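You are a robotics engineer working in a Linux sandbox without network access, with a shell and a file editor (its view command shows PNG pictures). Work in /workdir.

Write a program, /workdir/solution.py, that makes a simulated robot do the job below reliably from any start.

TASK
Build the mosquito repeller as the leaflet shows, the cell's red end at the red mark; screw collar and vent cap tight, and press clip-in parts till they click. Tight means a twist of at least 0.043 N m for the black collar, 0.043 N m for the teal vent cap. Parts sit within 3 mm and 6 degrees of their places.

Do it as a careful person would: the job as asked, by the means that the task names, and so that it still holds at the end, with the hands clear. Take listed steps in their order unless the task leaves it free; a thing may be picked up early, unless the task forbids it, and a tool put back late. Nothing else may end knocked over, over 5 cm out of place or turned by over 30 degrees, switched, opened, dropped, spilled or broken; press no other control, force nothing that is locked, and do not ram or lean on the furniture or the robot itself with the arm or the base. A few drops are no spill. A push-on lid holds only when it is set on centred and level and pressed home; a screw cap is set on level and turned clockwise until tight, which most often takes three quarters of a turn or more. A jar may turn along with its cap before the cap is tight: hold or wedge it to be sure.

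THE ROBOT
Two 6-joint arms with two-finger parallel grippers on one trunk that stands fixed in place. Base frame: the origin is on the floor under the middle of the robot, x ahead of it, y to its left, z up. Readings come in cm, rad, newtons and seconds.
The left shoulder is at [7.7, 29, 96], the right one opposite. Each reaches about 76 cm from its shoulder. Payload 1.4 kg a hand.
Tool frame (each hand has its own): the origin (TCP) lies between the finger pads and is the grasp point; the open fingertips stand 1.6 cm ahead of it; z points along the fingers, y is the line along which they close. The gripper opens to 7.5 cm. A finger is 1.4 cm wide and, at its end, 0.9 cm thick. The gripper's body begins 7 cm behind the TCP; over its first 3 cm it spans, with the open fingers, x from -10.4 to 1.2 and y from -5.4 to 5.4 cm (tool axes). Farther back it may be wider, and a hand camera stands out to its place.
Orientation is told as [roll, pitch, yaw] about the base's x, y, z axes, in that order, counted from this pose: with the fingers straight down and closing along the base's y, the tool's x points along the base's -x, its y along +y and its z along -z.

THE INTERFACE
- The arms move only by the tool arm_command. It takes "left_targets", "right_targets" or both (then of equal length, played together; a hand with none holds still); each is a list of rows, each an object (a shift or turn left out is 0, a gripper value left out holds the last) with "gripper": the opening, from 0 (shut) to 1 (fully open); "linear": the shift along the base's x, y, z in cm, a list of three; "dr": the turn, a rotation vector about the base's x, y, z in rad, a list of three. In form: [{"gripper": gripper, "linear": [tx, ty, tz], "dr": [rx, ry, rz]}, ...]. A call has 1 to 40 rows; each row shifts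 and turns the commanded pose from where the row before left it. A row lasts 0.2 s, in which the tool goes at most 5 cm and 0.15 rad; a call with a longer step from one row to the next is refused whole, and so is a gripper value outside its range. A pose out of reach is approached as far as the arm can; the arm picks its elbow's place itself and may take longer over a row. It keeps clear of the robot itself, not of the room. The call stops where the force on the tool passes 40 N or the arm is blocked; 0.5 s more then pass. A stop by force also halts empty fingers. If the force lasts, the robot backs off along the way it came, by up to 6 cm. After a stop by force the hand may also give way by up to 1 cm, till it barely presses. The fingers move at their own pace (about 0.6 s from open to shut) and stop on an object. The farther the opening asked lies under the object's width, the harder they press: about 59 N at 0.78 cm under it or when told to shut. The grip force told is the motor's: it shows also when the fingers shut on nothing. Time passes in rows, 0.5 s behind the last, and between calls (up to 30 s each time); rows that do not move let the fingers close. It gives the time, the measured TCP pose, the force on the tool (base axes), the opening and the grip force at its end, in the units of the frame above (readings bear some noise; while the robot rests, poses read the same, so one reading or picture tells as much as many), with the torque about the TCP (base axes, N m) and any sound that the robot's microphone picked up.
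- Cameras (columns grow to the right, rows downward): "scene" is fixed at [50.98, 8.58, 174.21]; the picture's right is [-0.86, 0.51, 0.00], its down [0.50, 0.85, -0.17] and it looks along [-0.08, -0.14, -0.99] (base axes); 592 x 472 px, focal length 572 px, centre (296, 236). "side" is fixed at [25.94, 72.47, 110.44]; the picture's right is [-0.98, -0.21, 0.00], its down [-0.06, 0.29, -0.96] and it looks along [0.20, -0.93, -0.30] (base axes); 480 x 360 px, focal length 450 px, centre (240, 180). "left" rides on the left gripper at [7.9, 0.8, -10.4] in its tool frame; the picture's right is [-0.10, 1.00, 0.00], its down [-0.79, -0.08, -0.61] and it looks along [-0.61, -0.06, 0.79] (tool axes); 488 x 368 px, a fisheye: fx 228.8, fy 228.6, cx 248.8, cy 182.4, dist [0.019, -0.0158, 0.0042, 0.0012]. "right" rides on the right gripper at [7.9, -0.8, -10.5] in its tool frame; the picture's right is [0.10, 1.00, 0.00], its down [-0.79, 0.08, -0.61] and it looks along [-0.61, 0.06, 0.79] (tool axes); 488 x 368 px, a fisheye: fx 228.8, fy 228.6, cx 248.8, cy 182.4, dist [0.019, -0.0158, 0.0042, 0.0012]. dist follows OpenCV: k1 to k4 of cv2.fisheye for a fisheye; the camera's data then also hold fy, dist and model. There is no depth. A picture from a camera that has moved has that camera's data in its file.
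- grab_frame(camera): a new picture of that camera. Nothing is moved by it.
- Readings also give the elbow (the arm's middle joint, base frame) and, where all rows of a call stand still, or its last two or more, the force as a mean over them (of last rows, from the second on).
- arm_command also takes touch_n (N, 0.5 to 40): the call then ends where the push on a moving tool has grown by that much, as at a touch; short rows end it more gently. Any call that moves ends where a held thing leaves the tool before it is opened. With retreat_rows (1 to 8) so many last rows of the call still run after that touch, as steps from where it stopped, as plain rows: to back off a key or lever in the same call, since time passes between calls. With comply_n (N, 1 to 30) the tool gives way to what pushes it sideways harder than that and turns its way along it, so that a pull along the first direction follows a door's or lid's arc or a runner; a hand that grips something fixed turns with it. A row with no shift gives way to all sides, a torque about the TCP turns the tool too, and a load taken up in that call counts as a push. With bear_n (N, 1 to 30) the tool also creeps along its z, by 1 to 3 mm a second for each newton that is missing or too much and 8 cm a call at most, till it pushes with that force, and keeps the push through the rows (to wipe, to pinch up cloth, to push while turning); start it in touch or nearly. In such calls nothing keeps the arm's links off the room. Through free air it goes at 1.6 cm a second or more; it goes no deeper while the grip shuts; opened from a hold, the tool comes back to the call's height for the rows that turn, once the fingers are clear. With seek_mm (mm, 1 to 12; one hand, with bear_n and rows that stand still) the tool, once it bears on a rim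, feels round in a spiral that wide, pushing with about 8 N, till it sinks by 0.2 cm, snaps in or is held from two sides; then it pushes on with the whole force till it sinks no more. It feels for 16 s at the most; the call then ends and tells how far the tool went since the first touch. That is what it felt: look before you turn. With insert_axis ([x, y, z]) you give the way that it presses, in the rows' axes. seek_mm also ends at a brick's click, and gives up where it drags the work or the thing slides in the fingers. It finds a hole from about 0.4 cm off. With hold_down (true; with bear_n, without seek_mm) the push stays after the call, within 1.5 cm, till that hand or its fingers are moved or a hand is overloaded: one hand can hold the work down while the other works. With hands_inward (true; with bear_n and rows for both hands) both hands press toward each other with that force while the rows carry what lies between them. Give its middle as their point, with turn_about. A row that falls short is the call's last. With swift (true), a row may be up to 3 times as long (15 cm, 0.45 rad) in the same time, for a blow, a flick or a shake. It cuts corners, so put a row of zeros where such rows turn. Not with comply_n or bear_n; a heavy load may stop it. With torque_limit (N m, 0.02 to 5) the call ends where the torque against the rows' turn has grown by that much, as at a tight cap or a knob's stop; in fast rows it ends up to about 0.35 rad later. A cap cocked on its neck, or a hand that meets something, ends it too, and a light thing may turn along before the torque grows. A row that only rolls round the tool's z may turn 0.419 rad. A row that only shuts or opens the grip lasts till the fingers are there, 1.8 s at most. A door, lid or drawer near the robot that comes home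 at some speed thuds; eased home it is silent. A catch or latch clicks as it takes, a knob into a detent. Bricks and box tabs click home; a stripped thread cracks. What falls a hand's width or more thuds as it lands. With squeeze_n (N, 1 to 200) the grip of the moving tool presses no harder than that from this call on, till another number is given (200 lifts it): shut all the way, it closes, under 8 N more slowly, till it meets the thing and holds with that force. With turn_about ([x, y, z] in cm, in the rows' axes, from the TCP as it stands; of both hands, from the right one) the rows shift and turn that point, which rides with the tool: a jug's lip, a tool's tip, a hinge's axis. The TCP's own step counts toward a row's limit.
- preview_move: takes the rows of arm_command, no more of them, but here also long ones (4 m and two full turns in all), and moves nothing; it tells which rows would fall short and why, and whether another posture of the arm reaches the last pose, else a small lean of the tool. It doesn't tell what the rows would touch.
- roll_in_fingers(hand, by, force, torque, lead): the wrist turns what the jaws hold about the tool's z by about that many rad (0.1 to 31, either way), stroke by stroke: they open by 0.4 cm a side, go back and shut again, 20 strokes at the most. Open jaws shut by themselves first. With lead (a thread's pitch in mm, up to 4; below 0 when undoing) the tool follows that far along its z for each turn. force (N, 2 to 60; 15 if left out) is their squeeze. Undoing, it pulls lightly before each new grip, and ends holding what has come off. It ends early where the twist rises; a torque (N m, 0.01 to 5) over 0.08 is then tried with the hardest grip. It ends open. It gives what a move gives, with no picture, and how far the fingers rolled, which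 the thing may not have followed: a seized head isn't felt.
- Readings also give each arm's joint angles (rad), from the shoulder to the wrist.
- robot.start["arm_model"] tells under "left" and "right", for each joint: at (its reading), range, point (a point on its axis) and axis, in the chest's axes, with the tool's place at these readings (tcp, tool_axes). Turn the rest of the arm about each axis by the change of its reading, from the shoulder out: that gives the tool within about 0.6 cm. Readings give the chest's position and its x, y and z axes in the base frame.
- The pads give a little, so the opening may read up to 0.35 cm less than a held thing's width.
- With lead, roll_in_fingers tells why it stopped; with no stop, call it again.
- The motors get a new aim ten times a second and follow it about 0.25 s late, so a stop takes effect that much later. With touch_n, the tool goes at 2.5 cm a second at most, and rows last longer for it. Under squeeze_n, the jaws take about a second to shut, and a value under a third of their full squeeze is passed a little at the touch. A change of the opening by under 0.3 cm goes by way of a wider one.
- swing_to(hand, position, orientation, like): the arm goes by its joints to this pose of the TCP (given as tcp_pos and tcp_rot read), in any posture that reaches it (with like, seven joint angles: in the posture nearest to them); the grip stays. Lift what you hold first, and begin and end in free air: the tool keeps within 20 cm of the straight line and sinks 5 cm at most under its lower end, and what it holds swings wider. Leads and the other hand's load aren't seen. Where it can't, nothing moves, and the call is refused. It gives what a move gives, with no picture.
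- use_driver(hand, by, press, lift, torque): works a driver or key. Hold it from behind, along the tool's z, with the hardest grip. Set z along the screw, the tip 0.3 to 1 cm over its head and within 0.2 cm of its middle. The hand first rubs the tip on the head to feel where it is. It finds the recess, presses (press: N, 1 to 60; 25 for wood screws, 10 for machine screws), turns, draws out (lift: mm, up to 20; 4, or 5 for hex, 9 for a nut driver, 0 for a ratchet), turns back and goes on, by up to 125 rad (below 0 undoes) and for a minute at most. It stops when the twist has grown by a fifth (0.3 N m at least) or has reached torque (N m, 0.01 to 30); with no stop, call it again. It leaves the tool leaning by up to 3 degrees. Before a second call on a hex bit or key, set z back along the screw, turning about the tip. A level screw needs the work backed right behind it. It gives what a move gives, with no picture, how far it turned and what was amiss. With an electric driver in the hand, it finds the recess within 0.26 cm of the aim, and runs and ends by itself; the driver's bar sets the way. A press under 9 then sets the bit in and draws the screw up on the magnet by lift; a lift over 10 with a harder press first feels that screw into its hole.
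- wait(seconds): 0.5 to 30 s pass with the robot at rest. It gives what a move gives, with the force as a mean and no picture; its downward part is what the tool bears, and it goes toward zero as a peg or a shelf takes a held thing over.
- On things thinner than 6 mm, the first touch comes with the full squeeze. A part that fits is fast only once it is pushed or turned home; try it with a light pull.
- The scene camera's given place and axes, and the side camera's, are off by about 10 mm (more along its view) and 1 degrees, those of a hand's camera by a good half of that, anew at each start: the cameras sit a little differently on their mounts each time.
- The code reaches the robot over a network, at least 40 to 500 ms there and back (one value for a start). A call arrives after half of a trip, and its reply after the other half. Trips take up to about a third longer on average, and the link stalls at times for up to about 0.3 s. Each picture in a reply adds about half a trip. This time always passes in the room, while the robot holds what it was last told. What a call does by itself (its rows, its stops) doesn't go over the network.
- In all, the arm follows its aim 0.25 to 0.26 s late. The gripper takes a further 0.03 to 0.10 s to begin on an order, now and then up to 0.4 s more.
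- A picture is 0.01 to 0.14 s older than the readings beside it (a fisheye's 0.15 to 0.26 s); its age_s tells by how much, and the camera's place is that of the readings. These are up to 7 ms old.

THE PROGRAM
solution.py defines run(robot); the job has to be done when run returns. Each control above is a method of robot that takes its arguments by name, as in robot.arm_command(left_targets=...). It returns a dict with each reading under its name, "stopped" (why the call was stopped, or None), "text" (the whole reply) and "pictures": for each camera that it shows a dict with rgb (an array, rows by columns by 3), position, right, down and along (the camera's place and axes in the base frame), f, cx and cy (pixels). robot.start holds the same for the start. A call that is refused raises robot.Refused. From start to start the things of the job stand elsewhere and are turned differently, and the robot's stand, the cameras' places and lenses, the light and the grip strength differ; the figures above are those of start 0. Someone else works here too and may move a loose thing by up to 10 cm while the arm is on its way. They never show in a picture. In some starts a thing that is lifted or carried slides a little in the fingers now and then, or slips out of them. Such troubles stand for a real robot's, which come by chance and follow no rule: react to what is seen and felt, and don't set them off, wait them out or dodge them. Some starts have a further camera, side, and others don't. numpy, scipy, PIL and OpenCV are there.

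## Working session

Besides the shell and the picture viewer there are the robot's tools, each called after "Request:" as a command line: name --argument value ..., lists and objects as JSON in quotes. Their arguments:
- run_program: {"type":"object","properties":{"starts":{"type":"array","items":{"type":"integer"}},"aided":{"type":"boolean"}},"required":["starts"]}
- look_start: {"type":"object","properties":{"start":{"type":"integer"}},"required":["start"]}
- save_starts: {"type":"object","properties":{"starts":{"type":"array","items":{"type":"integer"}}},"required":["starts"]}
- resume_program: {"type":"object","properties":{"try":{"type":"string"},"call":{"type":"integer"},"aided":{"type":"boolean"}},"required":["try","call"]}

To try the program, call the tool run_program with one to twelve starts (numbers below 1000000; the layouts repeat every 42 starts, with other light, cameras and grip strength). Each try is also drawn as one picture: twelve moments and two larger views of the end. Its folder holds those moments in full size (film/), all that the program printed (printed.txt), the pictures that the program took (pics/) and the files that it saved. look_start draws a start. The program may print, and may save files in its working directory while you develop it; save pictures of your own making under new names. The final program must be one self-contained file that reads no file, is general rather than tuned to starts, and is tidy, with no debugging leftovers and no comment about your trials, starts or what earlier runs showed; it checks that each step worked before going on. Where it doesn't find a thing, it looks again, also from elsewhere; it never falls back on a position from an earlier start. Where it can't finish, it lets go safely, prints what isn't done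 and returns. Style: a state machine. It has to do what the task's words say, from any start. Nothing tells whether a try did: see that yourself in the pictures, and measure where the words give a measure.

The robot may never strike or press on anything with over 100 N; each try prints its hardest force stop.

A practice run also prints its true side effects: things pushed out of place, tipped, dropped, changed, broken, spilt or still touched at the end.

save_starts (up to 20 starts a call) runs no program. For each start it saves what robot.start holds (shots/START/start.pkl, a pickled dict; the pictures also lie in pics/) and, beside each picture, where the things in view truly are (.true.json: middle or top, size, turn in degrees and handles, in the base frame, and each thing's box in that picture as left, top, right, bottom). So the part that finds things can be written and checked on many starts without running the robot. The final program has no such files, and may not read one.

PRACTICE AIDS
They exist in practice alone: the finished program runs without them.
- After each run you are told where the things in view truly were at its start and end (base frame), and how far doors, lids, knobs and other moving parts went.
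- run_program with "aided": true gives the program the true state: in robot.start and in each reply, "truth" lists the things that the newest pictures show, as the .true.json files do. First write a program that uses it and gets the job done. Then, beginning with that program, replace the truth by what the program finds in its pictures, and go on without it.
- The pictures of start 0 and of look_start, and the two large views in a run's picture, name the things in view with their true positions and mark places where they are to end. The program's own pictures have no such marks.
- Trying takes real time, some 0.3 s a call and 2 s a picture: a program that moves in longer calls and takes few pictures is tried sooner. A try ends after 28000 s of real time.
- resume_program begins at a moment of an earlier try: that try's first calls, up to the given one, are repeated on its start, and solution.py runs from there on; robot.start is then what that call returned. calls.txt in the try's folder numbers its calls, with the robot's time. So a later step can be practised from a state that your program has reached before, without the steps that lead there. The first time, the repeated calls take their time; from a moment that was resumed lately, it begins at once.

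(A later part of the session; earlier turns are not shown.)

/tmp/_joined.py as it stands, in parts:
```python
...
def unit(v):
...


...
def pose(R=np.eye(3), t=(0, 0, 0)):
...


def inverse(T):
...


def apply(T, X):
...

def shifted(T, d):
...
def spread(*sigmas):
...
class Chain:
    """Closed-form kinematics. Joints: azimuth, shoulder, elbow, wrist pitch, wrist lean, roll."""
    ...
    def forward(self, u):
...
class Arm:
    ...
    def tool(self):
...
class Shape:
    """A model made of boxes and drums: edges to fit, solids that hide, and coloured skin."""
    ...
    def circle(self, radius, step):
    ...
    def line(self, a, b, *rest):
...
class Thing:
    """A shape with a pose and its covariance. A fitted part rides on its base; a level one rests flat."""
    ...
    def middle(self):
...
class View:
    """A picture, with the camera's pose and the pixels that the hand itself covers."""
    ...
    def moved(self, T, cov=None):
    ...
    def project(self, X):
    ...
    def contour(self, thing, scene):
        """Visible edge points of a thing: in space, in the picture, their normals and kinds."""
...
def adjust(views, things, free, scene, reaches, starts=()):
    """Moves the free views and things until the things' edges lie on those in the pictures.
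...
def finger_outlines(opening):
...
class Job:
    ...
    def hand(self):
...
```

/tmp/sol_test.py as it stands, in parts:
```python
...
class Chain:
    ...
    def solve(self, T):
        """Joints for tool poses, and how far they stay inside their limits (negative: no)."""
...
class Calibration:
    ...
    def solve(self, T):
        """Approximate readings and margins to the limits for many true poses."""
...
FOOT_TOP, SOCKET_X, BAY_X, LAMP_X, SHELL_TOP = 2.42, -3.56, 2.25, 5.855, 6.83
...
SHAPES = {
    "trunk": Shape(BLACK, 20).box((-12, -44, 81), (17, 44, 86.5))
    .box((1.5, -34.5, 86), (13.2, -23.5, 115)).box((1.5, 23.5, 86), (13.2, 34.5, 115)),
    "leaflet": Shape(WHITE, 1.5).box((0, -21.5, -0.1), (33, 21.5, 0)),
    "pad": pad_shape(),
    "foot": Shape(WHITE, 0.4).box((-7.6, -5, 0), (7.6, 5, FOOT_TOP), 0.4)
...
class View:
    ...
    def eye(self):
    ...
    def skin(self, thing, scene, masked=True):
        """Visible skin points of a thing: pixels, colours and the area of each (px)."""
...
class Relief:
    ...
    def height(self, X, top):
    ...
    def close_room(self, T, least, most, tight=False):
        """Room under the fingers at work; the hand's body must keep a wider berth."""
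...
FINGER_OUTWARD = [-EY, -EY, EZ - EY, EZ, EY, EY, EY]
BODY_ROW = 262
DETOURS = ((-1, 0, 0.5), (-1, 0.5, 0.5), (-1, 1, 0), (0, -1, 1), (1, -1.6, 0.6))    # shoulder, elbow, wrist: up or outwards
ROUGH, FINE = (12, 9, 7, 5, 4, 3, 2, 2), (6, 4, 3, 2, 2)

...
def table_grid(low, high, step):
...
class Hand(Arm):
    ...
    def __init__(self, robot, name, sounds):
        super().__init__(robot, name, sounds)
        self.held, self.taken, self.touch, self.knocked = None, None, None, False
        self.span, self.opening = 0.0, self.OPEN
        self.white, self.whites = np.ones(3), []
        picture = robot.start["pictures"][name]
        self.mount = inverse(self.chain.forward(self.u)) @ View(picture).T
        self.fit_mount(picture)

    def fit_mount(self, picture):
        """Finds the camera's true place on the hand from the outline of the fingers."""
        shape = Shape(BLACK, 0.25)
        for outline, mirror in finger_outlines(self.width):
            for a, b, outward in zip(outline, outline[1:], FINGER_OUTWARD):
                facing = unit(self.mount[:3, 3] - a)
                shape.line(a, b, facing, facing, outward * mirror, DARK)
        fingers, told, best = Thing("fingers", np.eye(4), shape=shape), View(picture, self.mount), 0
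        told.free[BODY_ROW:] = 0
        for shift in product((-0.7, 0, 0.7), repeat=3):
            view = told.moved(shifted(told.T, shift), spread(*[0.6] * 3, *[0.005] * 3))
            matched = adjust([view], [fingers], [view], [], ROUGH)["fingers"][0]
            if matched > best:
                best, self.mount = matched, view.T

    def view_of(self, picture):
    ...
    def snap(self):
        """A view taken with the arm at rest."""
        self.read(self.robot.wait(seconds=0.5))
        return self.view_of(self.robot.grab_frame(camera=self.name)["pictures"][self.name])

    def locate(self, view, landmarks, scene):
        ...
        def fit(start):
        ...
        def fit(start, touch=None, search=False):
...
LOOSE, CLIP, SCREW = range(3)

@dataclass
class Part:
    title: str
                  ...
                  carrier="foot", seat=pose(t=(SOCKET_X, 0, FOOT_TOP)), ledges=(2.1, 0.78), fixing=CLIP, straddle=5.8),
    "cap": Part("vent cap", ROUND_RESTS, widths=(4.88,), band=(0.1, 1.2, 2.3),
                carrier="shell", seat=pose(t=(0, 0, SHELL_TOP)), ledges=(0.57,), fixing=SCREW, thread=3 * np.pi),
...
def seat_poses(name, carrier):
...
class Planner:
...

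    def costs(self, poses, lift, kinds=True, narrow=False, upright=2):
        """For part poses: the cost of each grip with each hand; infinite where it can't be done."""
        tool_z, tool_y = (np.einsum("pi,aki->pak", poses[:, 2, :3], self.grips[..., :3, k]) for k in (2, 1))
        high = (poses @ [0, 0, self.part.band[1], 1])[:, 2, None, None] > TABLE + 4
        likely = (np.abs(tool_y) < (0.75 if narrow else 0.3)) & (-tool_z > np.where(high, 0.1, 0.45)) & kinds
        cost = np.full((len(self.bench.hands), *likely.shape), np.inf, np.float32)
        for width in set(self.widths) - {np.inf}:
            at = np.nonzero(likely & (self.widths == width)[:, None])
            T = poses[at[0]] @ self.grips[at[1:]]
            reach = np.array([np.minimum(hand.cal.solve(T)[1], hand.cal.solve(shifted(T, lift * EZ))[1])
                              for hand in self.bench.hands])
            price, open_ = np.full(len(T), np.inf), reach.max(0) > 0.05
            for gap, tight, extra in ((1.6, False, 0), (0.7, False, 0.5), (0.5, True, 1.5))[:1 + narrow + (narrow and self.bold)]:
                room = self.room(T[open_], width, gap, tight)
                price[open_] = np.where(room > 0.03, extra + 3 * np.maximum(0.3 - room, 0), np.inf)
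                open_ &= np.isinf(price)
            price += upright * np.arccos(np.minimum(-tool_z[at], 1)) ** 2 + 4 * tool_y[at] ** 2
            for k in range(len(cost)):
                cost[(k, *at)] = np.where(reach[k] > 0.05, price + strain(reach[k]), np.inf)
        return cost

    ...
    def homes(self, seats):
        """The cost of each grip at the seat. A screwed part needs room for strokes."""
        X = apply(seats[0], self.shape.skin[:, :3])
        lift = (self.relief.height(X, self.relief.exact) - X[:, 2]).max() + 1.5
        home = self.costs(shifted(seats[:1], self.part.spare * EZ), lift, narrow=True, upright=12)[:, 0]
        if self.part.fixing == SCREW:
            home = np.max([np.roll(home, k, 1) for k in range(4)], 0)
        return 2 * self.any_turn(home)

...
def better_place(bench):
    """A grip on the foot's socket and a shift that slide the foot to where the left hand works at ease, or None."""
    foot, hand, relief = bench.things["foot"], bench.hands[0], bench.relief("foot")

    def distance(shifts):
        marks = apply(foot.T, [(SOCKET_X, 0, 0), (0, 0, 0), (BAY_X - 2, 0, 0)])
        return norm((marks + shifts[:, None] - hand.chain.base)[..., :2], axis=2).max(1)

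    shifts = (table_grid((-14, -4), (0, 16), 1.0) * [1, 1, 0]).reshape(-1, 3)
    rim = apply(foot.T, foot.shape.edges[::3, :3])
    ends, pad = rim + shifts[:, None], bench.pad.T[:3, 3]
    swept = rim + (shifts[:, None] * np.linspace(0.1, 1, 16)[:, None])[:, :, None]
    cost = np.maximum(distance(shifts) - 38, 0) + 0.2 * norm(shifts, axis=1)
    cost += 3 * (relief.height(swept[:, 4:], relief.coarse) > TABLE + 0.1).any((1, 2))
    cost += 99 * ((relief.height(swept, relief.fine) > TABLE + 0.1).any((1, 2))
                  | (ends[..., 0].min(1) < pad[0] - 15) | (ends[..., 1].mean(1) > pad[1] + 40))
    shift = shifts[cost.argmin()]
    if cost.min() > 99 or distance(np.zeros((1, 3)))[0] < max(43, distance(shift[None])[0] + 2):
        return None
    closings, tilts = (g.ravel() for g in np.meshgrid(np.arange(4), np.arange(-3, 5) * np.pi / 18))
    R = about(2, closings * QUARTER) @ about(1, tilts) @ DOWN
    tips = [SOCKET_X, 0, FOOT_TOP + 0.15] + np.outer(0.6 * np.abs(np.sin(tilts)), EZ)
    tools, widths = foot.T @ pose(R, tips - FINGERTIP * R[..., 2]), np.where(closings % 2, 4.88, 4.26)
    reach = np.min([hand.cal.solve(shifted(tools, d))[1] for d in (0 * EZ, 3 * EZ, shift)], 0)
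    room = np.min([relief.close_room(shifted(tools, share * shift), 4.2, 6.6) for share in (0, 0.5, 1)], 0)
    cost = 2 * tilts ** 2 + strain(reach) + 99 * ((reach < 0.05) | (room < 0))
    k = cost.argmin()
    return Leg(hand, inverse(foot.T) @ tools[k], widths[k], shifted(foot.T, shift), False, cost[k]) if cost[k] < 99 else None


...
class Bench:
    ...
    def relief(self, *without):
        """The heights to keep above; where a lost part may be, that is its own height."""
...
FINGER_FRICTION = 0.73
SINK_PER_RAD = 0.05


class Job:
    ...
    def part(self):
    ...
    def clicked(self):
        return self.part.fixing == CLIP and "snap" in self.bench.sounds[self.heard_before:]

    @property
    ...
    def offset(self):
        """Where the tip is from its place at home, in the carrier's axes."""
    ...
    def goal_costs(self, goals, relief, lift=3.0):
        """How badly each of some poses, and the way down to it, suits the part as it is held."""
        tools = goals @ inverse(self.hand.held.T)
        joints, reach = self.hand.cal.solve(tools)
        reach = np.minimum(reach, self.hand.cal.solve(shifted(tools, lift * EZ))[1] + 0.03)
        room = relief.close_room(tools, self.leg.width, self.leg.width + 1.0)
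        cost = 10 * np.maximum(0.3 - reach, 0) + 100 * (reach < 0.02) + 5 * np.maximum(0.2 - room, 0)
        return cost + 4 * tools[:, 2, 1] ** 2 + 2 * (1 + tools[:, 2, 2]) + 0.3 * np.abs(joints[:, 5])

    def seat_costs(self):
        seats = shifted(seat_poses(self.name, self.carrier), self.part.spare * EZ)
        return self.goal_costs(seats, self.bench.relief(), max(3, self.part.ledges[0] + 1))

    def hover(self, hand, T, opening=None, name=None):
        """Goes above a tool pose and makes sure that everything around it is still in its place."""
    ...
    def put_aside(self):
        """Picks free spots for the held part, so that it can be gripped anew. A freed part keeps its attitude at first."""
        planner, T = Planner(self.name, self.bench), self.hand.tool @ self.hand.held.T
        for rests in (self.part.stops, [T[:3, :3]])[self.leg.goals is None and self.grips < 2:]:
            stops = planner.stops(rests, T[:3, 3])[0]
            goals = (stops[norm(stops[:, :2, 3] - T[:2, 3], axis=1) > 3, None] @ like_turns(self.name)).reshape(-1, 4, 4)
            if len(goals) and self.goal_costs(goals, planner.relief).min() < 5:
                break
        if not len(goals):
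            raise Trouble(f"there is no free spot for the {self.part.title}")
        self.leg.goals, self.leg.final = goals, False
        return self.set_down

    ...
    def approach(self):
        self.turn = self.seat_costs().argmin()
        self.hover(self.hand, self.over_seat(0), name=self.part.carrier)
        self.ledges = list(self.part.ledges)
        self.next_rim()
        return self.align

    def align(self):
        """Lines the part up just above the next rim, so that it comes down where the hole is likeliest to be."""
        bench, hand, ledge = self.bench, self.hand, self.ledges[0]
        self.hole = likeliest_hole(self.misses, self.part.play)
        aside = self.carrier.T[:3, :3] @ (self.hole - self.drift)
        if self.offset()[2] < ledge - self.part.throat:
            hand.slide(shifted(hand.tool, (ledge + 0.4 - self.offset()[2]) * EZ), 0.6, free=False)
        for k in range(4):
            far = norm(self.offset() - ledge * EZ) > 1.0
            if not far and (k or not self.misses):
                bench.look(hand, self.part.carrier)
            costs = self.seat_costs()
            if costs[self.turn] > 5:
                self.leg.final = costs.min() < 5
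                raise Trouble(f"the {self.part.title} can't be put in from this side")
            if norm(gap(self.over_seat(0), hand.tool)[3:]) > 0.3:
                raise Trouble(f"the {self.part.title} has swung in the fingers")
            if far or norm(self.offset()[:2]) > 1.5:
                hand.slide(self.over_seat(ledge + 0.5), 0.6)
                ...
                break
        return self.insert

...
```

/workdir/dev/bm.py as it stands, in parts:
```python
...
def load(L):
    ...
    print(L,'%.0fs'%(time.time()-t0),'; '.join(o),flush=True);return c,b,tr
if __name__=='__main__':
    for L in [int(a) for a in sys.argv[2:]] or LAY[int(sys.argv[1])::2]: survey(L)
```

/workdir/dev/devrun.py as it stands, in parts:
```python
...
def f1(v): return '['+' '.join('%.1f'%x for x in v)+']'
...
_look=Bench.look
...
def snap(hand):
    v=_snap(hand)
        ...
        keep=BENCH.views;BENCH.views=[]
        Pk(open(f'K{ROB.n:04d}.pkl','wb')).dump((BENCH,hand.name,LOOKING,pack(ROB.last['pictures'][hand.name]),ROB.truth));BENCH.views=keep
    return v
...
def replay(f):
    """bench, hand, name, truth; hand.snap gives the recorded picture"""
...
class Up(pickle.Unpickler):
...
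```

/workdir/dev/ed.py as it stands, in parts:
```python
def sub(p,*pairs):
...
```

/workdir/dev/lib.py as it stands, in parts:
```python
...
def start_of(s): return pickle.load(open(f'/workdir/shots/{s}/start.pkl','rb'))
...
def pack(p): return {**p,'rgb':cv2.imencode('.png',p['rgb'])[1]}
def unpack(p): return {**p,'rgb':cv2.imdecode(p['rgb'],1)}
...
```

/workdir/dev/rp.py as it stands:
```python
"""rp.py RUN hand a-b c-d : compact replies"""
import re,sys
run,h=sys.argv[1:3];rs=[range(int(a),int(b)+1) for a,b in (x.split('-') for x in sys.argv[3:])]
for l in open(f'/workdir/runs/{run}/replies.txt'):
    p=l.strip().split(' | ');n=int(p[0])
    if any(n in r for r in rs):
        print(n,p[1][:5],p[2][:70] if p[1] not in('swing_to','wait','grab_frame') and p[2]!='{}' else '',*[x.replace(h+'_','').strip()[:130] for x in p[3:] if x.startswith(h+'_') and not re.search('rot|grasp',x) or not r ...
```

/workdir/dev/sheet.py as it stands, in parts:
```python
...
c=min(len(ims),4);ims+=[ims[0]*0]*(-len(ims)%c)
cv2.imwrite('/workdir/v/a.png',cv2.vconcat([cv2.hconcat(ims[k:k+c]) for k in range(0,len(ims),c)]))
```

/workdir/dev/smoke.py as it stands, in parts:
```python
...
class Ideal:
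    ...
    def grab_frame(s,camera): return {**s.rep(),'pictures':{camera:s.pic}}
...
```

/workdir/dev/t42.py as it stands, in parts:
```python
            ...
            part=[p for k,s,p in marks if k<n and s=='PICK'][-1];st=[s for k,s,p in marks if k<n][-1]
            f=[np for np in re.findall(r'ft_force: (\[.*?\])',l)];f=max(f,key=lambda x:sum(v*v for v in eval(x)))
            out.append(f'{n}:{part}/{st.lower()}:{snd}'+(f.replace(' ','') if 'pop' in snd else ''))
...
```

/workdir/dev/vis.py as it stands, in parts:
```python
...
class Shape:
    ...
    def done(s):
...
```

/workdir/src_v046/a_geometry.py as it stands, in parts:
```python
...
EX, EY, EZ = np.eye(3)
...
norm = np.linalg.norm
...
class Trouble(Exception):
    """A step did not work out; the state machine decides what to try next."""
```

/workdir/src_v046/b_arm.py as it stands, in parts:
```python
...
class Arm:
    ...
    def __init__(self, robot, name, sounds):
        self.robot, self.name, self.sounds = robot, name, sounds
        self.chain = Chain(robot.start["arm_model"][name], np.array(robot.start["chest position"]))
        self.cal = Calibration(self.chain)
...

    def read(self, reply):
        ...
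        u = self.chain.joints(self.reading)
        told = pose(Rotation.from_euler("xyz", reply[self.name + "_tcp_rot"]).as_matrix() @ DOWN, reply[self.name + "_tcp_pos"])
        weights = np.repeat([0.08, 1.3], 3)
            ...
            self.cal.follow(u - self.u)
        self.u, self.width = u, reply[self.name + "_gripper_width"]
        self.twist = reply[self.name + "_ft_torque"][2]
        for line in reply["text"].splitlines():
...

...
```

```bash
cd /workdir && python3 dev/rp.py 046_start908 left 68-81 | cut -c1-150; echo; python3 dev/rp.py 046_start885 left 686-697 | cut -c1-150; echo;  sed -n '17,27p' runs/046_start893/log.txt | cut -c1-150; python3 dev/rp.py 046_start908 left 1012-1055 | grep -v "wait\|grab" | cut -c1-190 | sed 's/ft_force/F/;s/ft_torque/T/;s/gripper_width/w/;s/tcp_pos/p/;s/mean force: [^]]*]//' | cut -c1-150
```

```text
68 arm_c  tcp_pos: [35.0, 5.91, 77.84] ft_force: [-6.0, 2.4, 2.2] ft_torque: [0.03, -0.1, 0.09] gripper_width: 3.34
69 arm_c  tcp_pos: [34.97, 5.88, 77.84] ft_force: [-1.5, 1.1, 2.7] ft_torque: [0.04, -0.12, 0.07] gripper_width: 3.34
70 arm_c  tcp_pos: [34.98, 5.9, 77.84] ft_force: [-2.4, 0.6, 2.8] ft_torque: [0.06, -0.13, 0.02] gripper_width: 3.34
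71 arm_c  tcp_pos: [34.99, 5.92, 77.84] ft_force: [-3.1, 0.4, 1.6] ft_torque: [0.05, -0.13, 0.02] gripper_width: 3.34
72 arm_c  tcp_pos: [34.98, 5.91, 77.84] ft_force: [-1.0, 1.5, 3.1] ft_torque: [0.09, -0.13, 0.03] gripper_width: 3.34
73 arm_c {'squeeze_n': 40} tcp_pos: [35.44, 5.56, 78.44] ft_force: [-1.2, -0.1, 3.3] mean force: [-1.63, 1.06, 3.01] ft_torque: [0.0, 0.03, -0.01] gri
74 arm_c  tcp_pos: [35.65, 5.46, 78.25] ft_force: [0.2, -0.9, 2.3] mean force: [-0.09, 0.0, 2.62] ft_torque: [0.02, 0.1, 0.0] gripper_width: 3.41
75 arm_c  tcp_pos: [35.53, 5.54, 77.96] ft_force: [-2.4, 2.1, 1.8] ft_torque: [0.05, 0.01, 0.0] gripper_width: 3.41
76 arm_c  tcp_pos: [35.54, 5.55, 78.0] ft_force: [-1.2, 0.2, -0.2] ft_torque: [-0.02, -0.01, -0.03] gripper_width: 3.41
77 arm_c {'squeeze_n': 40} tcp_pos: [35.59, 5.34, 78.49] ft_force: [-0.3, 0.8, 1.8] mean force: [-1.34, 0.53, 1.18] ft_torque: [-0.03, 0.07, -0.01] gr
78 arm_c  tcp_pos: [35.6, 5.35, 78.48] ft_force: [-1.3, 0.6, 1.3] mean force: [-1.67, 0.63, 1.16] ft_torque: [-0.03, 0.03, -0.01] gripper_width: 3.41
79 arm_c  tcp_pos: [35.41, 5.43, 78.1] ft_force: [-2.6, 1.5, 1.0] ft_torque: [-0.02, 0.07, 0.05] gripper_width: 3.41
80 arm_c  tcp_pos: [35.4, 5.41, 78.14] ft_force: [-2.3, 1.2, -0.4] ft_torque: [0.0, 0.0, 0.01] gripper_width: 3.41
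81 arm_c {'squeeze_n': 40} tcp_pos: [35.56, 5.22, 78.51] ft_force: [-0.8, 0.6, 1.2] mean force: [-1.84, 1.16, 0.76] ft_torque: [-0.01, 0.02, 0.0] grip

686 arm_c  tcp_pos: [43.79, -6.07, 78.53] ft_force: [-1.9, 2.9, 2.4] ft_torque: [-0.09, 0.05, -0.01] gripper_width: 3.1
687 arm_c  tcp_pos: [43.85, -6.0, 78.55] ft_force: [-1.0, 1.3, 1.0] ft_torque: [-0.11, 0.03, -0.02] gripper_width: 3.1
688 arm_c  tcp_pos: [43.87, -5.98, 78.54] ft_force: [-2.9, 2.5, 2.0] ft_torque: [-0.13, -0.03, -0.06] gripper_width: 3.1
689 arm_c {'squeeze_n': 40} tcp_pos: [43.95, -6.39, 78.5] ft_force: [-0.4, 0.0, 0.9] mean force: [-1.05, 1.71, 1.99] ft_torque: [-0.09, -0.01, -0.03] 
690 arm_c  tcp_pos: [43.68, -5.72, 78.57] ft_force: [-3.1, 1.4, 2.3] mean force: [-1.4, 0.03, 3.07] ft_torque: [-0.18, 0.05, -0.09] gripper_width: 3.0
691 arm_c  tcp_pos: [43.66, -5.67, 78.53] ft_force: [-3.1, 5.0, 4.5] ft_torque: [-0.17, 0.1, -0.09] gripper_width: 3.11
692 arm_c  tcp_pos: [43.68, -5.7, 78.63] ft_force: [-0.8, 1.0, 0.6] ft_torque: [-0.15, 0.05, -0.07] gripper_width: 3.11
693 arm_c {'squeeze_n': 40} tcp_pos: [43.7, -5.72, 78.65] ft_force: [0.5, 0.1, -0.1] mean force: [0.1, 0.1, -0.02] ft_torque: [0.04, 0.01, -0.01] grip
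694 arm_c  tcp_pos: [43.7, -5.72, 78.65] ft_force: [-0.4, 1.1, -1.0] mean force: [-0.21, 0.34, 0.05] ft_torque: [0.02, 0.02, 0.01] gripper_width: 3.08
695 arm_c  tcp_pos: [43.66, -5.71, 78.52] ft_force: [-2.9, 6.3, 3.2] ft_torque: [-0.13, 0.11, -0.03] gripper_width: 3.08
696 arm_c  tcp_pos: [43.66, -5.74, 78.62] ft_force: [-1.5, 2.0, 1.2] ft_torque: [-0.07, 0.04, -0.02] gripper_width: 3.08
697 arm_c {'squeeze_n': 40} tcp_pos: [43.67, -5.77, 78.64] ft_force: [-1.0, 2.9, 0.4] mean force: [-0.8, 1.79, 0.29] ft_torque: [0.02, 0.0, -0.01] gri

RECOVER #248
   !!  heard: snap
RELEASE #271 [1.0 -0.3 -0.7] r1.2/0.8 err [-0.7 -0.9 -0.4] t1 5.83 2.04 z1.8-3.4 t1 y7
PICK #280 button left stop tilt=16 10.60
   !! stopped in row 1 (left hand): the held thing left the tool
the left arm did not get through: stopped in row 1 (left hand): the held thing left the tool; the commanded pose is now the measured one
RECOVER #293
PICK #302 button left stop tilt=26 8.70
PICK #336 button left final tilt=56 4.11
CAUGHT #368 [-0.0 0.9 7.0] r1.1/1.1 err [0.4 0.4 1.0] t1 5.92 -1.90 z2.4-4.0 t0 y-78
  rub 1 4 [1.0,0.2,-0.6] [-0.9,0.5,-0.5] [0.4,-1.1,-1.0] [-1.6,2.8,-2.6]
1013 arm_c {'squeeze_n': np.float64(4.46609027621828)} p: [44.92, 17.67, 86.29] F: [4.2, -2.2, 1.4]  T: [0.0, -0.03, 0.03] w: 
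1014 arm_c {'torque_limit': 0.0645} p: [45.02, 17.43, 86.28] F: [5.9, -3.4, 1.5] T: [-0.01, 0.0, 0.04] w: 4.69
1015 arm_c {'torque_limit': 0.0645} p: [45.0, 17.35, 86.32] F: [7.0, -3.4, 1.3] T: [0.01, 0.12, 0.07] w: 4.69
1016 arm_c  p: [44.98, 17.35, 86.29] F: [0.4, -0.6, -0.9] T: [-0.01, 0.01, -0.06] w: 4.69
1017 arm_c  p: [44.97, 17.34, 86.29] F: [-0.2, -0.5, -1.0]  T: [0.0, -0.08, -0.03] w: 5.78
1018 arm_c  p: [44.57, 17.44, 86.15] F: [4.6, -1.4, 0.4] T: [0.05, -0.01, -0.02] w: 5.78
1019 arm_c  p: [44.71, 17.51, 86.12] F: [-0.7, -0.8, -0.7] T: [0.03, -0.02, 0.03] w: 5.78
1020 arm_c {'squeeze_n': np.float64(4.46609027621828)} p: [44.73, 17.5, 86.12] F: [-0.5, -0.7, -0.4]  T: [-0.05, -0.06, 0.0] gripper_wid
1021 arm_c {'torque_limit': 0.0645} p: [44.8, 17.62, 85.93] F: [-8.2, 2.0, -0.5] T: [0.02, -0.07, 0.08] w: 4.93
1022 arm_c {'torque_limit': 0.0645} p: [45.03, 17.29, 85.92] F: [7.9, -2.7, -0.4] T: [0.01, 0.03, 0.03] w: 4.93
1023 arm_c {'torque_limit': 0.0645} p: [45.04, 17.27, 85.95] F: [5.8, -2.6, -0.7] T: [-0.05, 0.0, 0.05] w: 4.93
1024 arm_c  p: [45.02, 17.27, 85.91] F: [-0.5, -1.3, -0.4] T: [-0.03, 0.01, 0.01] w: 4.93
1025 arm_c  p: [45.01, 17.27, 85.91] F: [0.1, 0.0, -0.5]  T: [0.01, -0.02, -0.01] w: 5.83
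1026 arm_c  p: [44.55, 17.24, 85.97] F: [3.5, -1.1, -0.4] T: [0.0, -0.03, -0.04] w: 5.83 heard: snap
1027 arm_c  p: [44.59, 17.34, 85.93] F: [0.8, -0.2, 0.6] T: [-0.04, 0.02, 0.04] w: 5.83
1028 arm_c  p: [44.59, 17.33, 85.93] F: [1.7, 0.0, 0.4] T: [-0.05, 0.02, 0.02] w: 5.83
1029 arm_c  p: [44.59, 17.34, 85.93] F: [1.8, 0.2, 0.0] T: [-0.05, 0.0, -0.01] w: 5.83
1030 arm_c  p: [44.59, 17.34, 85.93] F: [0.0, 0.8, 0.5] T: [-0.05, -0.01, -0.01] w: 5.83
1031 arm_c  p: [44.6, 17.35, 85.93] F: [0.2, 0.2, 0.2] T: [-0.04, -0.01, 0.03] w: 5.83
1032 arm_c {'squeeze_n': np.float64(4.46609027621828)} p: [44.76, 17.42, 85.96] F: [1.5, -0.5, -0.4]  T: [0.04, 0.33, -0.02] w
1033 arm_c {'torque_limit': 0.0645} p: [44.82, 17.51, 85.9] F: [3.1, 0.0, 0.3] T: [-0.01, 0.03, -0.03] w: 4.94 heard: pop stopped in row 12 (left hand
1034 swing  p: [44.83, 17.5, 85.89] F: [-0.1, 0.2, 0.4] T: [-0.01, 0.03, 0.0] w: 4.94
1035 arm_c  p: [44.81, 17.48, 85.89] F: [-3.3, 1.2, 0.4] T: [-0.04, -0.01, -0.03] w: 4.94
1036 arm_c  p: [44.83, 17.46, 85.89] F: [-1.2, 0.3, -0.2]  T: [-0.03, 0.0, -0.05] w: 5.76
1037 arm_c  p: [44.66, 17.4, 85.91] F: [-2.6, 0.2, -1.2] T: [-0.02, 0.01, -0.01] w: 5.76
1038 arm_c {'squeeze_n': np.float64(4.46609027621828)} p: [44.68, 17.38, 85.92] F: [-1.4, 0.4, 0.6]  T: [-0.03, 0.01, -0.02] gripper_widt
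1039 arm_c {'torque_limit': 0.0645} p: [44.63, 17.39, 85.84] F: [-4.3, 1.7, -0.5] T: [0.0, -0.01, 0.03] w: 4.93
1040 arm_c {'torque_limit': 0.0645} p: [44.91, 17.49, 85.97] F: [7.2, -2.5, 0.1] T: [0.0, 0.06, 0.05] w: 4.93
1041 arm_c {'torque_limit': 0.0645} p: [45.01, 17.44, 85.97] F: [7.2, -1.9, -0.2] T: [0.0, -0.03, 0.1] w: 4.93
1042 arm_c {'torque_limit': 0.0645} p: [45.05, 17.33, 85.98] F: [4.5, -1.6, 0.1] T: [0.04, -0.01, 0.12] w: 4.93
1043 arm_c {'torque_limit': 0.0645} p: [45.12, 17.27, 86.01] F: [6.7, -2.7, 0.2] T: [0.02, 0.03, 0.12] w: 4.93
1044 arm_c {'torque_limit': 0.0645} p: [45.08, 17.32, 86.02] F: [3.6, -3.0, -1.1] T: [0.01, -0.02, 0.22] w: 4.96
1045 arm_c  p: [45.04, 17.21, 85.99] F: [-0.1, 1.1, -0.2] T: [0.02, 0.02, 0.01] w: 4.96
1046 arm_c  p: [45.03, 17.2, 85.99] F: [-1.9, 0.3, 0.0]  T: [-0.02, 0.03, -0.05] w: 5.8
1047 arm_c  p: [44.82, 17.06, 85.88] F: [-0.4, -0.4, 0.5] T: [-0.01, 0.02, -0.03] w: 6.04
1048 arm_c  p: [44.79, 17.43, 85.97] F: [-5.7, 1.4, -1.2] T: [-0.06, -0.04, 0.03] w: 5.76
1049 arm_c  p: [44.85, 17.42, 86.04] F: [-4.8, 2.2, -0.9] T: [-0.02, -0.01, -0.03] w: 5.76
1050 arm_c  p: [44.86, 17.35, 86.01] F: [-1.5, 0.8, -0.4] T: [0.0, 0.02, -0.03] w: 5.76
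1051 arm_c  p: [44.89, 17.34, 86.05] F: [-4.2, 1.1, -1.2] T: [0.0, -0.01, -0.03] w: 5.76
1052 arm_c  p: [45.02, 17.28, 85.94] F: [0.0, 0.2, -1.0] T: [-0.01, 0.02, 0.02] w: 5.76
1053 arm_c {'squeeze_n': np.float64(4.46609027621828)} p: [44.84, 17.16, 85.94] F: [1.1, -1.2, 1.3]  T: [-0.04, 0.02, -0.01] gripper_widt
1054 arm_c {'torque_limit': 0.0645} p: [44.78, 17.16, 85.95] F: [-0.8, 0.8, -0.1] T: [-0.03, 0.05, -0.03] w: 4.99 stopped in row 3 (left hand): the to
1055 swing  p: [44.72, 17.1, 85.94] F: [0.3, -0.1, 0.5] T: [-0.01, 0.02, 0.01] w: 4.99
```

```bash
cd /workdir && export OMP_NUM_THREADS=1; cat > dev/bmount.py <<'EOF'
"""mount from many views vs the one used"""
from devrun import *
import devrun as D
def fingers_at(opening,eye):
    shape = Shape(BLACK, 0.25)
    for outline, mirror in finger_outlines(opening):
        for a, b, outward in zip(outline, outline[1:], FINGER_OUTWARD):
            facing = unit(eye - a)
            shape.line(a, b, facing, facing, outward * mirror, DARK)
    return Thing("fingers", np.eye(4), shape=shape)
def told_mount(name):
    st=start_of(0);p=st['pictures'][name];ch=Chain(st['arm_model'][name],np.array(st['chest position']))
    return inverse(pose(Rotation.from_euler("xyz", st[name + "_tcp_rot"]).as_matrix() @ DOWN, st[name + "_tcp_pos"]))@View(p).T
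def shots(run,name,most=14):
    f=f'/workdir/cache2/m_{run[-12:].replace("/","")}_{name}.pk'
    if os.path.exists(f): return pickle.load(open(f,'rb'))
    j=json.load(open(f'{run}/pics/000_{name}.json'));j['rgb']=cv2.imread(f'{run}/pics/000_{name}.png')[...,::-1].copy()
    job,st,n,tr=Up(open(run+'/ck0000.pkl','rb')).load();hand=job.bench.hands[name=='right'];out=[(pack(j),hand.width)];used=hand.mount
    for k in sorted(glob.glob(run+'/K*')):
        b,h,_,pic,tr=Up(open(k,'rb')).load();hand=b.hands[h=='right']
        if h==name and not hand.held and (len(out)<5 or sum(abs(w-hand.width)<.3 for _,w in out[1:])<3): out.append((pic,hand.width))
        if len(out)>=most: break
    pickle.dump((out,used),open(f,'wb'));return out,used
PRI=spread(*[0.6] * 3, *[0.005] * 3)
def prep(sh,told):
    o=[]
    for p,w in sh:
        v=View(unpack(p),told);v.free[BODY_ROW:]=0;o.append((v,fingers_at(w,told[:3,3])))
    return o
def score(S,T): return sum(adjust([v.moved(T)],[f],[],[],(2,))['fingers'][0] for v,f in S)
def multi(S,told,nstart=3):
    c=[]
    for v,f in S[:nstart]:
        for shift in product((-0.7, 0, 0.7), repeat=3):
            u=v.moved(shifted(told,shift),PRI);m=adjust([u],[f],[u],[],ROUGH)['fingers'][0];c.append((m,u.T))
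    c=[T for _,T in sorted(c,key=lambda x:-x[0])]
    keep=[]
    for T in c:
        if all(norm(gap(T,K)[:3])>.1 for K in keep): keep.append(T)
    best=max(keep[:12],key=lambda T:score(S,T));T,cov=told,PRI
    for v,f in S:
        u=v.moved(T,cov);adjust([u],[f],[u],[],FINE[2:],[best]);T,cov=u.T,u.cov
    return T,cov
if __name__=='__main__':
    for run in (sorted(glob.glob('/workdir/runs/046_*'))+sorted(glob.glob('/workdir/runs/045_*')))[int(sys.argv[1])::2]:
        for name in ('left','right'):
            sh,used=shots(run,name);told=told_mount(name);S=prep(sh,told)
            T,cov=multi(S,told);ray=unit(-T[:3,3]+[0,0,1]);d=lambda A:(lambda e:f1(e*10))(apply(T@inverse(A),[0,0,1.])-[0,0,1])
            small=[k for k in range(len(S)) if sh[k][1]<5.5][:1]
            A=multi([S[k] for k in [1,0]+small],told)[0]
            print(run[-3:],name[0],len(S),'used',d(used),'three',d(A),'rot',f1(gap(T,told)[3:]*57.3),'score %.0f/%.0f'%(score(S,used)/len(S),score(S,T)/len(S)),flush=True)
EOF
cd dev; (python3 bmount.py 0 > /tmp/m0.txt 2>&1 &); python3 bmount.py 1 > /tmp/m1.txt 2>&1; sleep 8; cat /tmp/m0.txt /tmp/m1.txt | sort
```

```text
846 l 14 used [0.2 -0.1 -0.0] three [0.1 0.0 -0.0] rot [-0.0 0.3 -0.2] score 91/93
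846 r 14 used [0.1 0.1 -0.1] three [0.1 0.0 -0.1] rot [0.0 -0.4 0.1] score 97/98
847 l 14 used [0.2 -0.2 -0.1] three [0.1 -0.0 -0.1] rot [-0.4 -0.1 -0.7] score 85/90
847 r 14 used [0.2 0.0 -0.0] three [0.1 0.0 -0.1] rot [-0.2 -0.2 0.3] score 85/86
848 l 14 used [0.1 -0.0 -0.1] three [-0.0 -0.0 -0.0] rot [-0.6 -0.3 -0.1] score 83/84
848 r 14 used [0.1 0.0 -0.1] three [-0.0 -0.0 0.1] rot [-0.3 0.4 0.0] score 85/86
855 l 14 used [0.2 -0.2 -0.0] three [0.1 -0.0 -0.1] rot [-0.3 -0.1 -0.6] score 96/100
855 r 14 used [0.1 -0.1 -0.1] three [0.1 -0.0 0.0] rot [0.1 0.3 -0.3] score 94/95
858 l 14 used [0.1 -0.1 0.0] three [0.0 -0.0 0.0] rot [-0.0 0.1 0.1] score 97/98
858 r 14 used [0.2 0.1 -0.1] three [0.1 0.0 -0.0] rot [0.8 -0.5 0.2] score 100/101
864 l 14 used [0.1 0.0 -0.1] three [0.0 0.0 -0.0] rot [-0.2 -0.4 0.1] score 91/91
864 r 14 used [0.2 0.1 -0.2] three [0.1 0.0 -0.2] rot [0.2 -0.0 0.5] score 98/100
865 l 14 used [0.1 -0.1 -0.1] three [0.1 -0.0 -0.1] rot [-0.0 -0.0 -0.1] score 90/91
865 r 14 used [0.1 -0.0 -0.0] three [0.1 -0.0 0.1] rot [0.5 0.7 -0.3] score 87/89
867 l 14 used [0.1 -0.2 -0.1] three [0.0 -0.1 -0.1] rot [0.0 0.2 -0.2] score 89/92
867 r 14 used [0.3 0.0 -0.1] three [0.2 0.0 -0.2] rot [0.2 0.8 0.2] score 86/88
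869 l 14 used [0.0 -0.1 -0.0] three [0.0 -0.0 -0.1] rot [-0.4 -0.4 0.0] score 94/96
869 r 14 used [0.2 0.1 -0.1] three [0.1 0.0 -0.2] rot [-0.4 -0.3 0.6] score 101/102
872 l 14 used [0.1 -0.0 -0.1] three [0.1 0.0 -0.1] rot [0.0 -0.4 0.0] score 89/90
872 r 14 used [0.1 0.0 -0.1] three [0.0 0.0 -0.0] rot [0.5 -0.1 0.1] score 99/100
875 l 14 used [0.2 -0.1 -0.1] three [0.1 -0.0 -0.1] rot [0.0 0.0 -0.1] score 90/92
875 r 14 used [0.1 -0.0 -0.0] three [0.1 -0.0 -0.1] rot [0.1 0.2 -0.1] score 97/97
877 l 14 used [0.0 -0.1 0.1] three [0.1 0.0 -0.1] rot [-0.6 -0.5 0.4] score 95/96
877 r 14 used [0.2 -0.0 -0.2] three [0.1 -0.0 -0.2] rot [0.2 -0.2 -0.3] score 95/96
884 l 14 used [0.3 0.1 -0.2] three [0.2 0.0 -0.1] rot [-0.0 0.3 0.1] score 94/96
884 r 14 used [0.2 -0.0 -0.2] three [0.1 -0.0 -0.1] rot [0.1 0.2 -0.2] score 94/95
885 l 14 used [0.2 -0.1 -0.3] three [0.1 -0.0 -0.2] rot [-0.0 0.1 -0.1] score 98/100
885 r 14 used [-0.1 -0.0 -0.0] three [-0.0 -0.0 -0.1] rot [-0.0 -0.4 -0.2] score 90/91
887 l 14 used [0.2 0.0 0.1] three [0.1 0.0 -0.0] rot [0.1 0.6 0.1] score 83/84
887 r 14 used [0.1 0.0 -0.2] three [0.1 -0.0 -0.2] rot [0.1 -0.5 0.0] score 91/92
891 l 14 used [-0.0 0.0 0.0] three [-0.0 -0.0 0.0] rot [0.5 -0.3 0.1] score 94/95
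891 r 14 used [0.2 -0.0 -0.0] three [0.1 -0.0 -0.0] rot [0.0 0.4 -0.3] score 86/88
893 l 14 used [0.1 0.0 -0.1] three [0.1 0.0 -0.1] rot [-0.3 -0.0 0.2] score 88/88
893 r 14 used [0.1 0.0 -0.1] three [0.0 0.0 -0.0] rot [0.1 -0.5 0.1] score 93/94
896 l 14 used [-0.0 -0.2 0.2] three [-0.1 -0.0 0.1] rot [-0.1 -0.2 -0.7] score 95/97
896 r 14 used [-0.1 -0.1 0.2] three [0.0 -0.0 -0.2] rot [0.2 -0.3 -0.7] score 77/78
901 l 14 used [0.3 -0.1 -0.4] three [0.1 0.0 -0.2] rot [-0.2 -0.4 -0.3] score 89/92
901 r 14 used [0.1 0.1 -0.2] three [0.1 0.0 -0.1] rot [0.3 0.3 0.1] score 102/105
905 l 14 used [0.1 -0.0 -0.2] three [0.0 0.0 -0.1] rot [-0.4 -0.9 0.1] score 91/92
905 r 14 used [0.2 0.1 -0.1] three [0.0 0.0 0.0] rot [0.1 0.3 0.4] score 97/100
908 l 14 used [0.1 -0.1 -0.0] three [0.1 0.0 -0.1] rot [-0.7 -0.3 0.1] score 90/91
908 r 14 used [0.0 0.0 0.0] three [-0.0 0.0 0.1] rot [0.2 0.4 0.1] score 87/90
916 l 14 used [-4.6 -2.3 8.0] three [0.1 0.1 -0.2] rot [0.3 -0.2 0.7] score 31/90
916 r 14 used [0.1 0.0 -0.3] three [0.1 0.0 -0.2] rot [0.3 -0.7 0.1] score 96/99
919 l 14 used [0.1 0.0 -0.0] three [0.1 0.0 -0.1] rot [0.2 -0.2 0.3] score 95/96
919 r 14 used [0.2 0.1 -0.0] three [0.1 0.0 -0.1] rot [0.5 0.0 0.7] score 93/97
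922 l 14 used [-0.0 -0.1 0.1] three [-0.0 0.0 0.0] rot [-0.1 -0.7 -0.3] score 97/98
922 r 14 used [0.1 0.0 0.0] three [0.0 0.0 -0.0] rot [0.1 -0.1 -0.1] score 99/99
```

```bash
cd /workdir && export OMP_NUM_THREADS=1; grep -E "^(73|77|81) \|" runs/046_start908/replies.txt | grep -o "left_gripper_width: [0-9.]*"; grep -E "^(689|693|697) \|" runs/046_start885/replies.txt | grep -o "left_gripper_width: [0-9.]*"; cat > dev/_t.py <<'EOF'
from devrun import *
import devrun as D
ims=[]
for run,n in (('908',68),('885',686),('893',290)):
    run='/workdir/runs/046_start'+run
    f=max(k for k in glob.glob(run+'/K*') if int(k[-8:-4])<=n)
    b,hand,name,tr=replay(f);t0=b.things[name].T;v=D._look(b,hand,name)
    im=(255*np.clip(v.image/np.percentile(v.image,99),0,1)**.7).astype(np.uint8);im=cv2.resize(im,None,fx=3,fy=3,interpolation=cv2.INTER_CUBIC)
    for t in b.scene:
        if t.name in('trunk','leaflet'): continue
        for p in v.project(v.contour(t,b.scene)[0]): cv2.circle(im,tuple(np.round((p+.33)*3*16).astype(int)),12,(255,0,255),-1,cv2.LINE_AA,4)
    ims.append(im[180:680,500:1000]);print(f,np.round(hand.tool[:3,3],2),np.round(hand.chain.forward(hand.u)[:3,3],2),name,b.things[name].rating,b.things[name].middle-b.pad.middle,np.array(tr[name]['centre'])-tr['pad']['centre'],tr[name]['tilt'],b.things[name].T[:3,2],b.things[name].middle[2])
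cv2.imwrite('/workdir/v/a.png',np.hstack(ims)[...,::-1])
EOF
cd dev; python3 _t.py
```

```text
left_gripper_width: 0.0
left_gripper_width: 0.0
left_gripper_width: 0.0
left_gripper_width: 0.0
left_gripper_width: 0.02
left_gripper_width: 0.02
/workdir/runs/046_start908/K0067.pkl [34.25  5.74 77.88] [35.01  5.88 77.87] cell 0.9429661544746356 [-8.67 18.76  0.2 ] [-8.7 18.7  0.2] 90 [ 1. -0.  0.] 75.90457369055308
/workdir/runs/046_start885/K0683.pkl [44.37 -8.62 78.95] [43.77 -5.98 78.54] wick 0.9532262129227982 [-6.01  7.65  1.03] [-6.   7.6  1. ] 90 [-0.93 -0.38 -0.  ] 76.73333794979528
/workdir/runs/046_start893/K0286.pkl [38.77 10.63 78.29] [40.43 10.1  78.17] button 0.787182471314268 [ 2.07 16.54  0.16] [ 2.1 16.6  0.1] 64 [-0.07  0.91  0.4 ] 75.8599024238732
```

View /workdir/v/a.png

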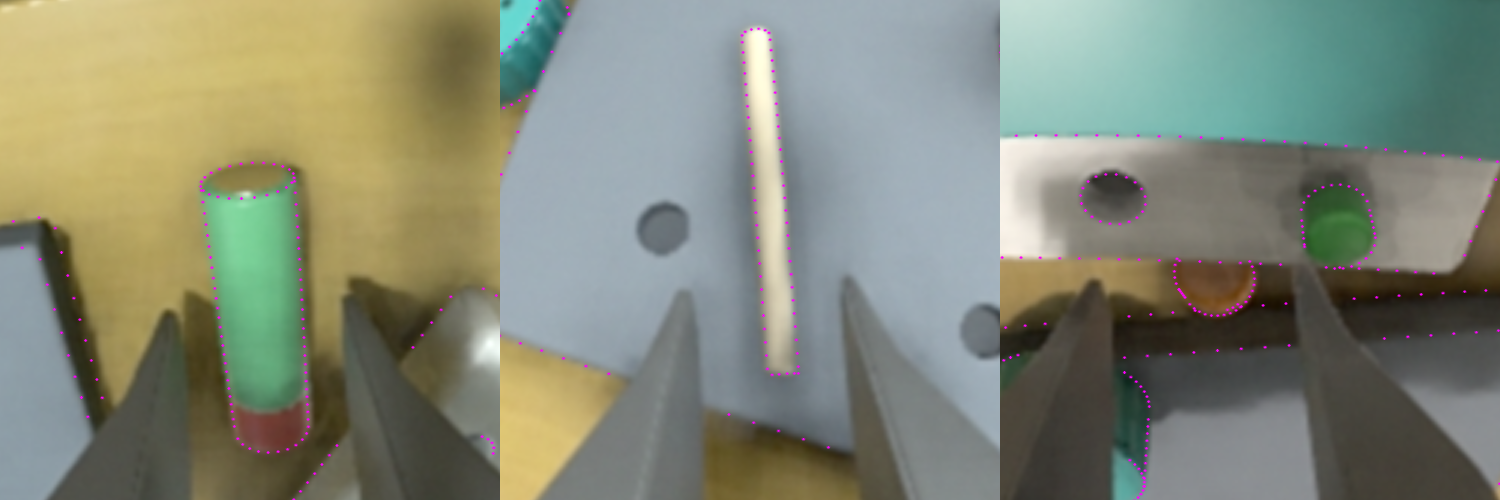

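```bash
cd /workdir/dev && cat > _e.py <<'EOF'
from ed import *
sub('f_hand',
('''        self.mount = inverse(self.chain.forward(self.u)) @ View(picture).T
        self.fit_mount(picture)
''','''        self.mount = self.told_mount = inverse(self.chain.forward(self.u)) @ View(picture).T
        self.mount_matches = []
        self.fit_mount(picture)
'''),
('''from the outline of the fingers."""''','''from the outline of the fingers. The best match so far counts."""'''),
('''        fingers, told, best = Thing("fingers", np.eye(4), shape=shape), View(picture, self.mount), 0
''','''        fingers, told, fits = Thing("fingers", np.eye(4), shape=shape), View(picture, self.told_mount), []
'''),
('''            matched = adjust([view], [fingers], [view], [], ROUGH)["fingers"][0]
            if matched > best:
                best, self.mount = matched, view.T
''','''            fits.append((adjust([view], [fingers], [view], [], ROUGH)["fingers"][0], view.T))
        matched, mount = max(fits, key=lambda fit: fit[0])
        if matched > max(self.mount_matches, default=0):
            self.mount = mount
        self.mount_matches.append(matched)
'''),
('''        return self.view_of(self.robot.grab_frame(camera=self.name)["pictures"][self.name])
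''','''        picture = self.robot.grab_frame(camera=self.name)["pictures"][self.name]
        if not self.held and len(self.mount_matches) < (3 if max(self.mount_matches) > CLEAR_FINGERS else 8):
            self.fit_mount(picture)
        return self.view_of(picture)
'''),
('''BODY_ROW = 262
''','''BODY_ROW = 262
CLEAR_FINGERS = 75      # edge points that match if both fingers stand out
'''))
sub('i_plan',
('''@dataclass
class Leg:''','''def lift_over(name, T, relief):
    """How far above a pose a part must be held to come in over everything under it."""
    X = apply(T, SHAPES[name].skin[:, :3])
    return (relief.height(X, relief.exact) - X[:, 2]).max() + 1.5


@dataclass
class Leg:'''),
('''    def costs(self, poses, lift, kinds=True, narrow=False, upright=2):
        """For part poses: the cost of each grip with each hand; infinite where it can't be done."""''',
'''    def costs(self, poses, lift, kinds=True, narrow=False, upright=2, leeway=0.0):
        """For part poses: the cost of each grip with each hand; infinite where it can't be done with reach to spare."""'''),
('''            reach = np.array([np.minimum(hand.cal.solve(T)[1], hand.cal.solve(shifted(T, lift * EZ))[1])
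                              for hand in self.bench.hands])
''','''            beyond = [lift * EZ + leeway * unit((T[:, :3, 3] - hand.chain.base) * [1, 1, 0]) for hand in self.bench.hands]
            reach = np.array([np.minimum(hand.cal.solve(T)[1], hand.cal.solve(shifted(T, shift))[1])
                              for hand, shift in zip(self.bench.hands, beyond)])
'''),
('''        X = apply(seats[0], self.shape.skin[:, :3])
        lift = (self.relief.height(X, self.relief.exact) - X[:, 2]).max() + 1.5
        home = self.costs(shifted(seats[:1], self.part.spare * EZ), lift, narrow=True, upright=12)[:, 0]
''','''        lift, leeway = lift_over(self.name, seats[0], self.relief), 0 if self.bold else 1.5
        home = self.costs(shifted(seats[:1], self.part.spare * EZ), lift, narrow=True, upright=12, leeway=leeway)[:, 0]
'''),
('''    def distance(shifts):
        marks = apply(foot.T, [(SOCKET_X, 0, 0), (0, 0, 0), (BAY_X - 2, 0, 0)])
        return norm((marks + shifts[:, None] - hand.chain.base)[..., :2], axis=2).max(1)

    shifts = (table_grid((-14, -4), (0, 16), 1.0) * [1, 1, 0]).reshape(-1, 3)
''','''    def awkwardness(shifts):
        """By how much the foot is too far from the shoulder, or too near."""
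        marks = apply(foot.T, [(SOCKET_X, 0, 0), (0, 0, 0), (LAMP_X, -2, 0), (LAMP_X, 2, 0)])
        distances = norm((marks + shifts[:, None] - hand.chain.base)[..., :2], axis=2)
        return np.maximum(distances[:, :2].max(1) - 38, 0) + np.maximum(27 - distances.min(1), 0)

    shifts = (table_grid((-14, -4), (10, 16), 1.0) * [1, 1, 0]).reshape(-1, 3)
'''),
('''    cost = np.maximum(distance(shifts) - 38, 0) + 0.2 * norm(shifts, axis=1)
''','''    cost = awkwardness(shifts) + 0.2 * norm(shifts, axis=1)
'''),
('''                  | (ends[..., 0].min(1) < pad[0] - 15) | (ends[..., 1].mean(1) > pad[1] + 40))
''','''                  | (np.abs(ends[..., 0] - pad[0]).max(1) > 15) | (ends[..., 1].mean(1) > pad[1] + 40))
'''),
('''distance(np.zeros((1, 3)))[0] < max(43, distance(shift[None])[0] + 2)''','''awkwardness(np.zeros((1, 3)))[0] < max(5, awkwardness(shift[None])[0] + 2)'''))
sub('g_parts',('band=(0.1, 1.2, 2.3)','band=(0.1, 1.5, 2.3)'))
sub('k_job',
('''        return self.part.fixing == CLIP and "snap" in self.bench.sounds[self.heard_before:]
''','''        """A click counts only if the held part is low enough for it to be its own."""
        heard = "snap" in self.bench.sounds[self.heard_before:]
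        return self.part.fixing == CLIP and heard and self.offset()[2] < self.part.ledges[-1] + 0.2
'''),
('''        room = relief.close_room(tools, self.leg.width, self.leg.width + 1.0)
        cost = 10 * np.maximum(0.3 - reach, 0) + 100 * (reach < 0.02) + 5 * np.maximum(0.2 - room, 0)
''','''        room, least = (relief.close_room(tools, self.leg.width, self.leg.width + 1.0, tight) for tight in (False, True))
        cost = 10 * np.maximum(0.3 - reach, 0) + 100 * (reach < 0.02) + 2 * np.clip(0.2 - room, 0, 0.5) + 4 * np.maximum(0.2 - least, 0)
'''),
('''        seats = shifted(seat_poses(self.name, self.carrier), self.part.spare * EZ)
        return self.goal_costs(seats, self.bench.relief(), max(3, self.part.ledges[0] + 1))
''','''        seats, relief = seat_poses(self.name, self.carrier), self.bench.relief()
        return self.goal_costs(shifted(seats, self.part.spare * EZ), relief, lift_over(self.name, seats[0], relief) - 0.5)
'''),
('''        self.turn = self.seat_costs().argmin()
        self.hover(''','''        costs = self.seat_costs()
        self.turn = costs.argmin()
        if costs.min() > UNFIT:
            self.leg.final = False
            raise Trouble(f"the {self.part.title} can't be put in with this grip")
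        self.hover('''),
('''            if costs[self.turn] > 5:
                self.leg.final = costs.min() < 5
                raise''','''            if self.seat_costs()[self.turn] > UNFIT + 1:
                raise'''),
('''            costs = self.seat_costs()
            if self.seat''','''            if self.seat'''),
('''planner.relief).min() < 5:''','''planner.relief).min() < UNFIT:'''),
('''SINK_PER_RAD = 0.05
''','''SINK_PER_RAD = 0.05
UNFIT = 6                                               # the cost of a pose that won't do
'''))
EOF
python3 _e.py; cd ..; python3 build.py /tmp/sol_test.py; python3 dev/lint.py /tmp/sol_test.py; grep -n "def shifted" -A5 src/a_geometry.py; grep -n "def unit" -A3 src/a_geometry.py; grep -n "YAWS =" src/*.py
```

```text
undefined set()
once []
attrs {'integers', 'wait', 'setter', 'from_euler', 'as_rotvec', 'swing_to', 'arm_command', 'as_matrix', 'from_rotvec', 'grab_frame', 'Refused', 'from_matrix', 'default_rng', 'as_euler', 'permutation'}
stored once []
77:def shifted(T, d):
78-    T = T.copy()
79-    T[..., :3, 3] += d
80-    return T
81-
82-
32:def unit(v):
33-    v = np.asarray(v, float)
34-    return v / (np.sqrt(np.einsum("...i,...i", v, v))[..., None] + 1e-12)
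35-
src/a_geometry.py:24:YAWS = np.arange(16) * np.pi / 8
```

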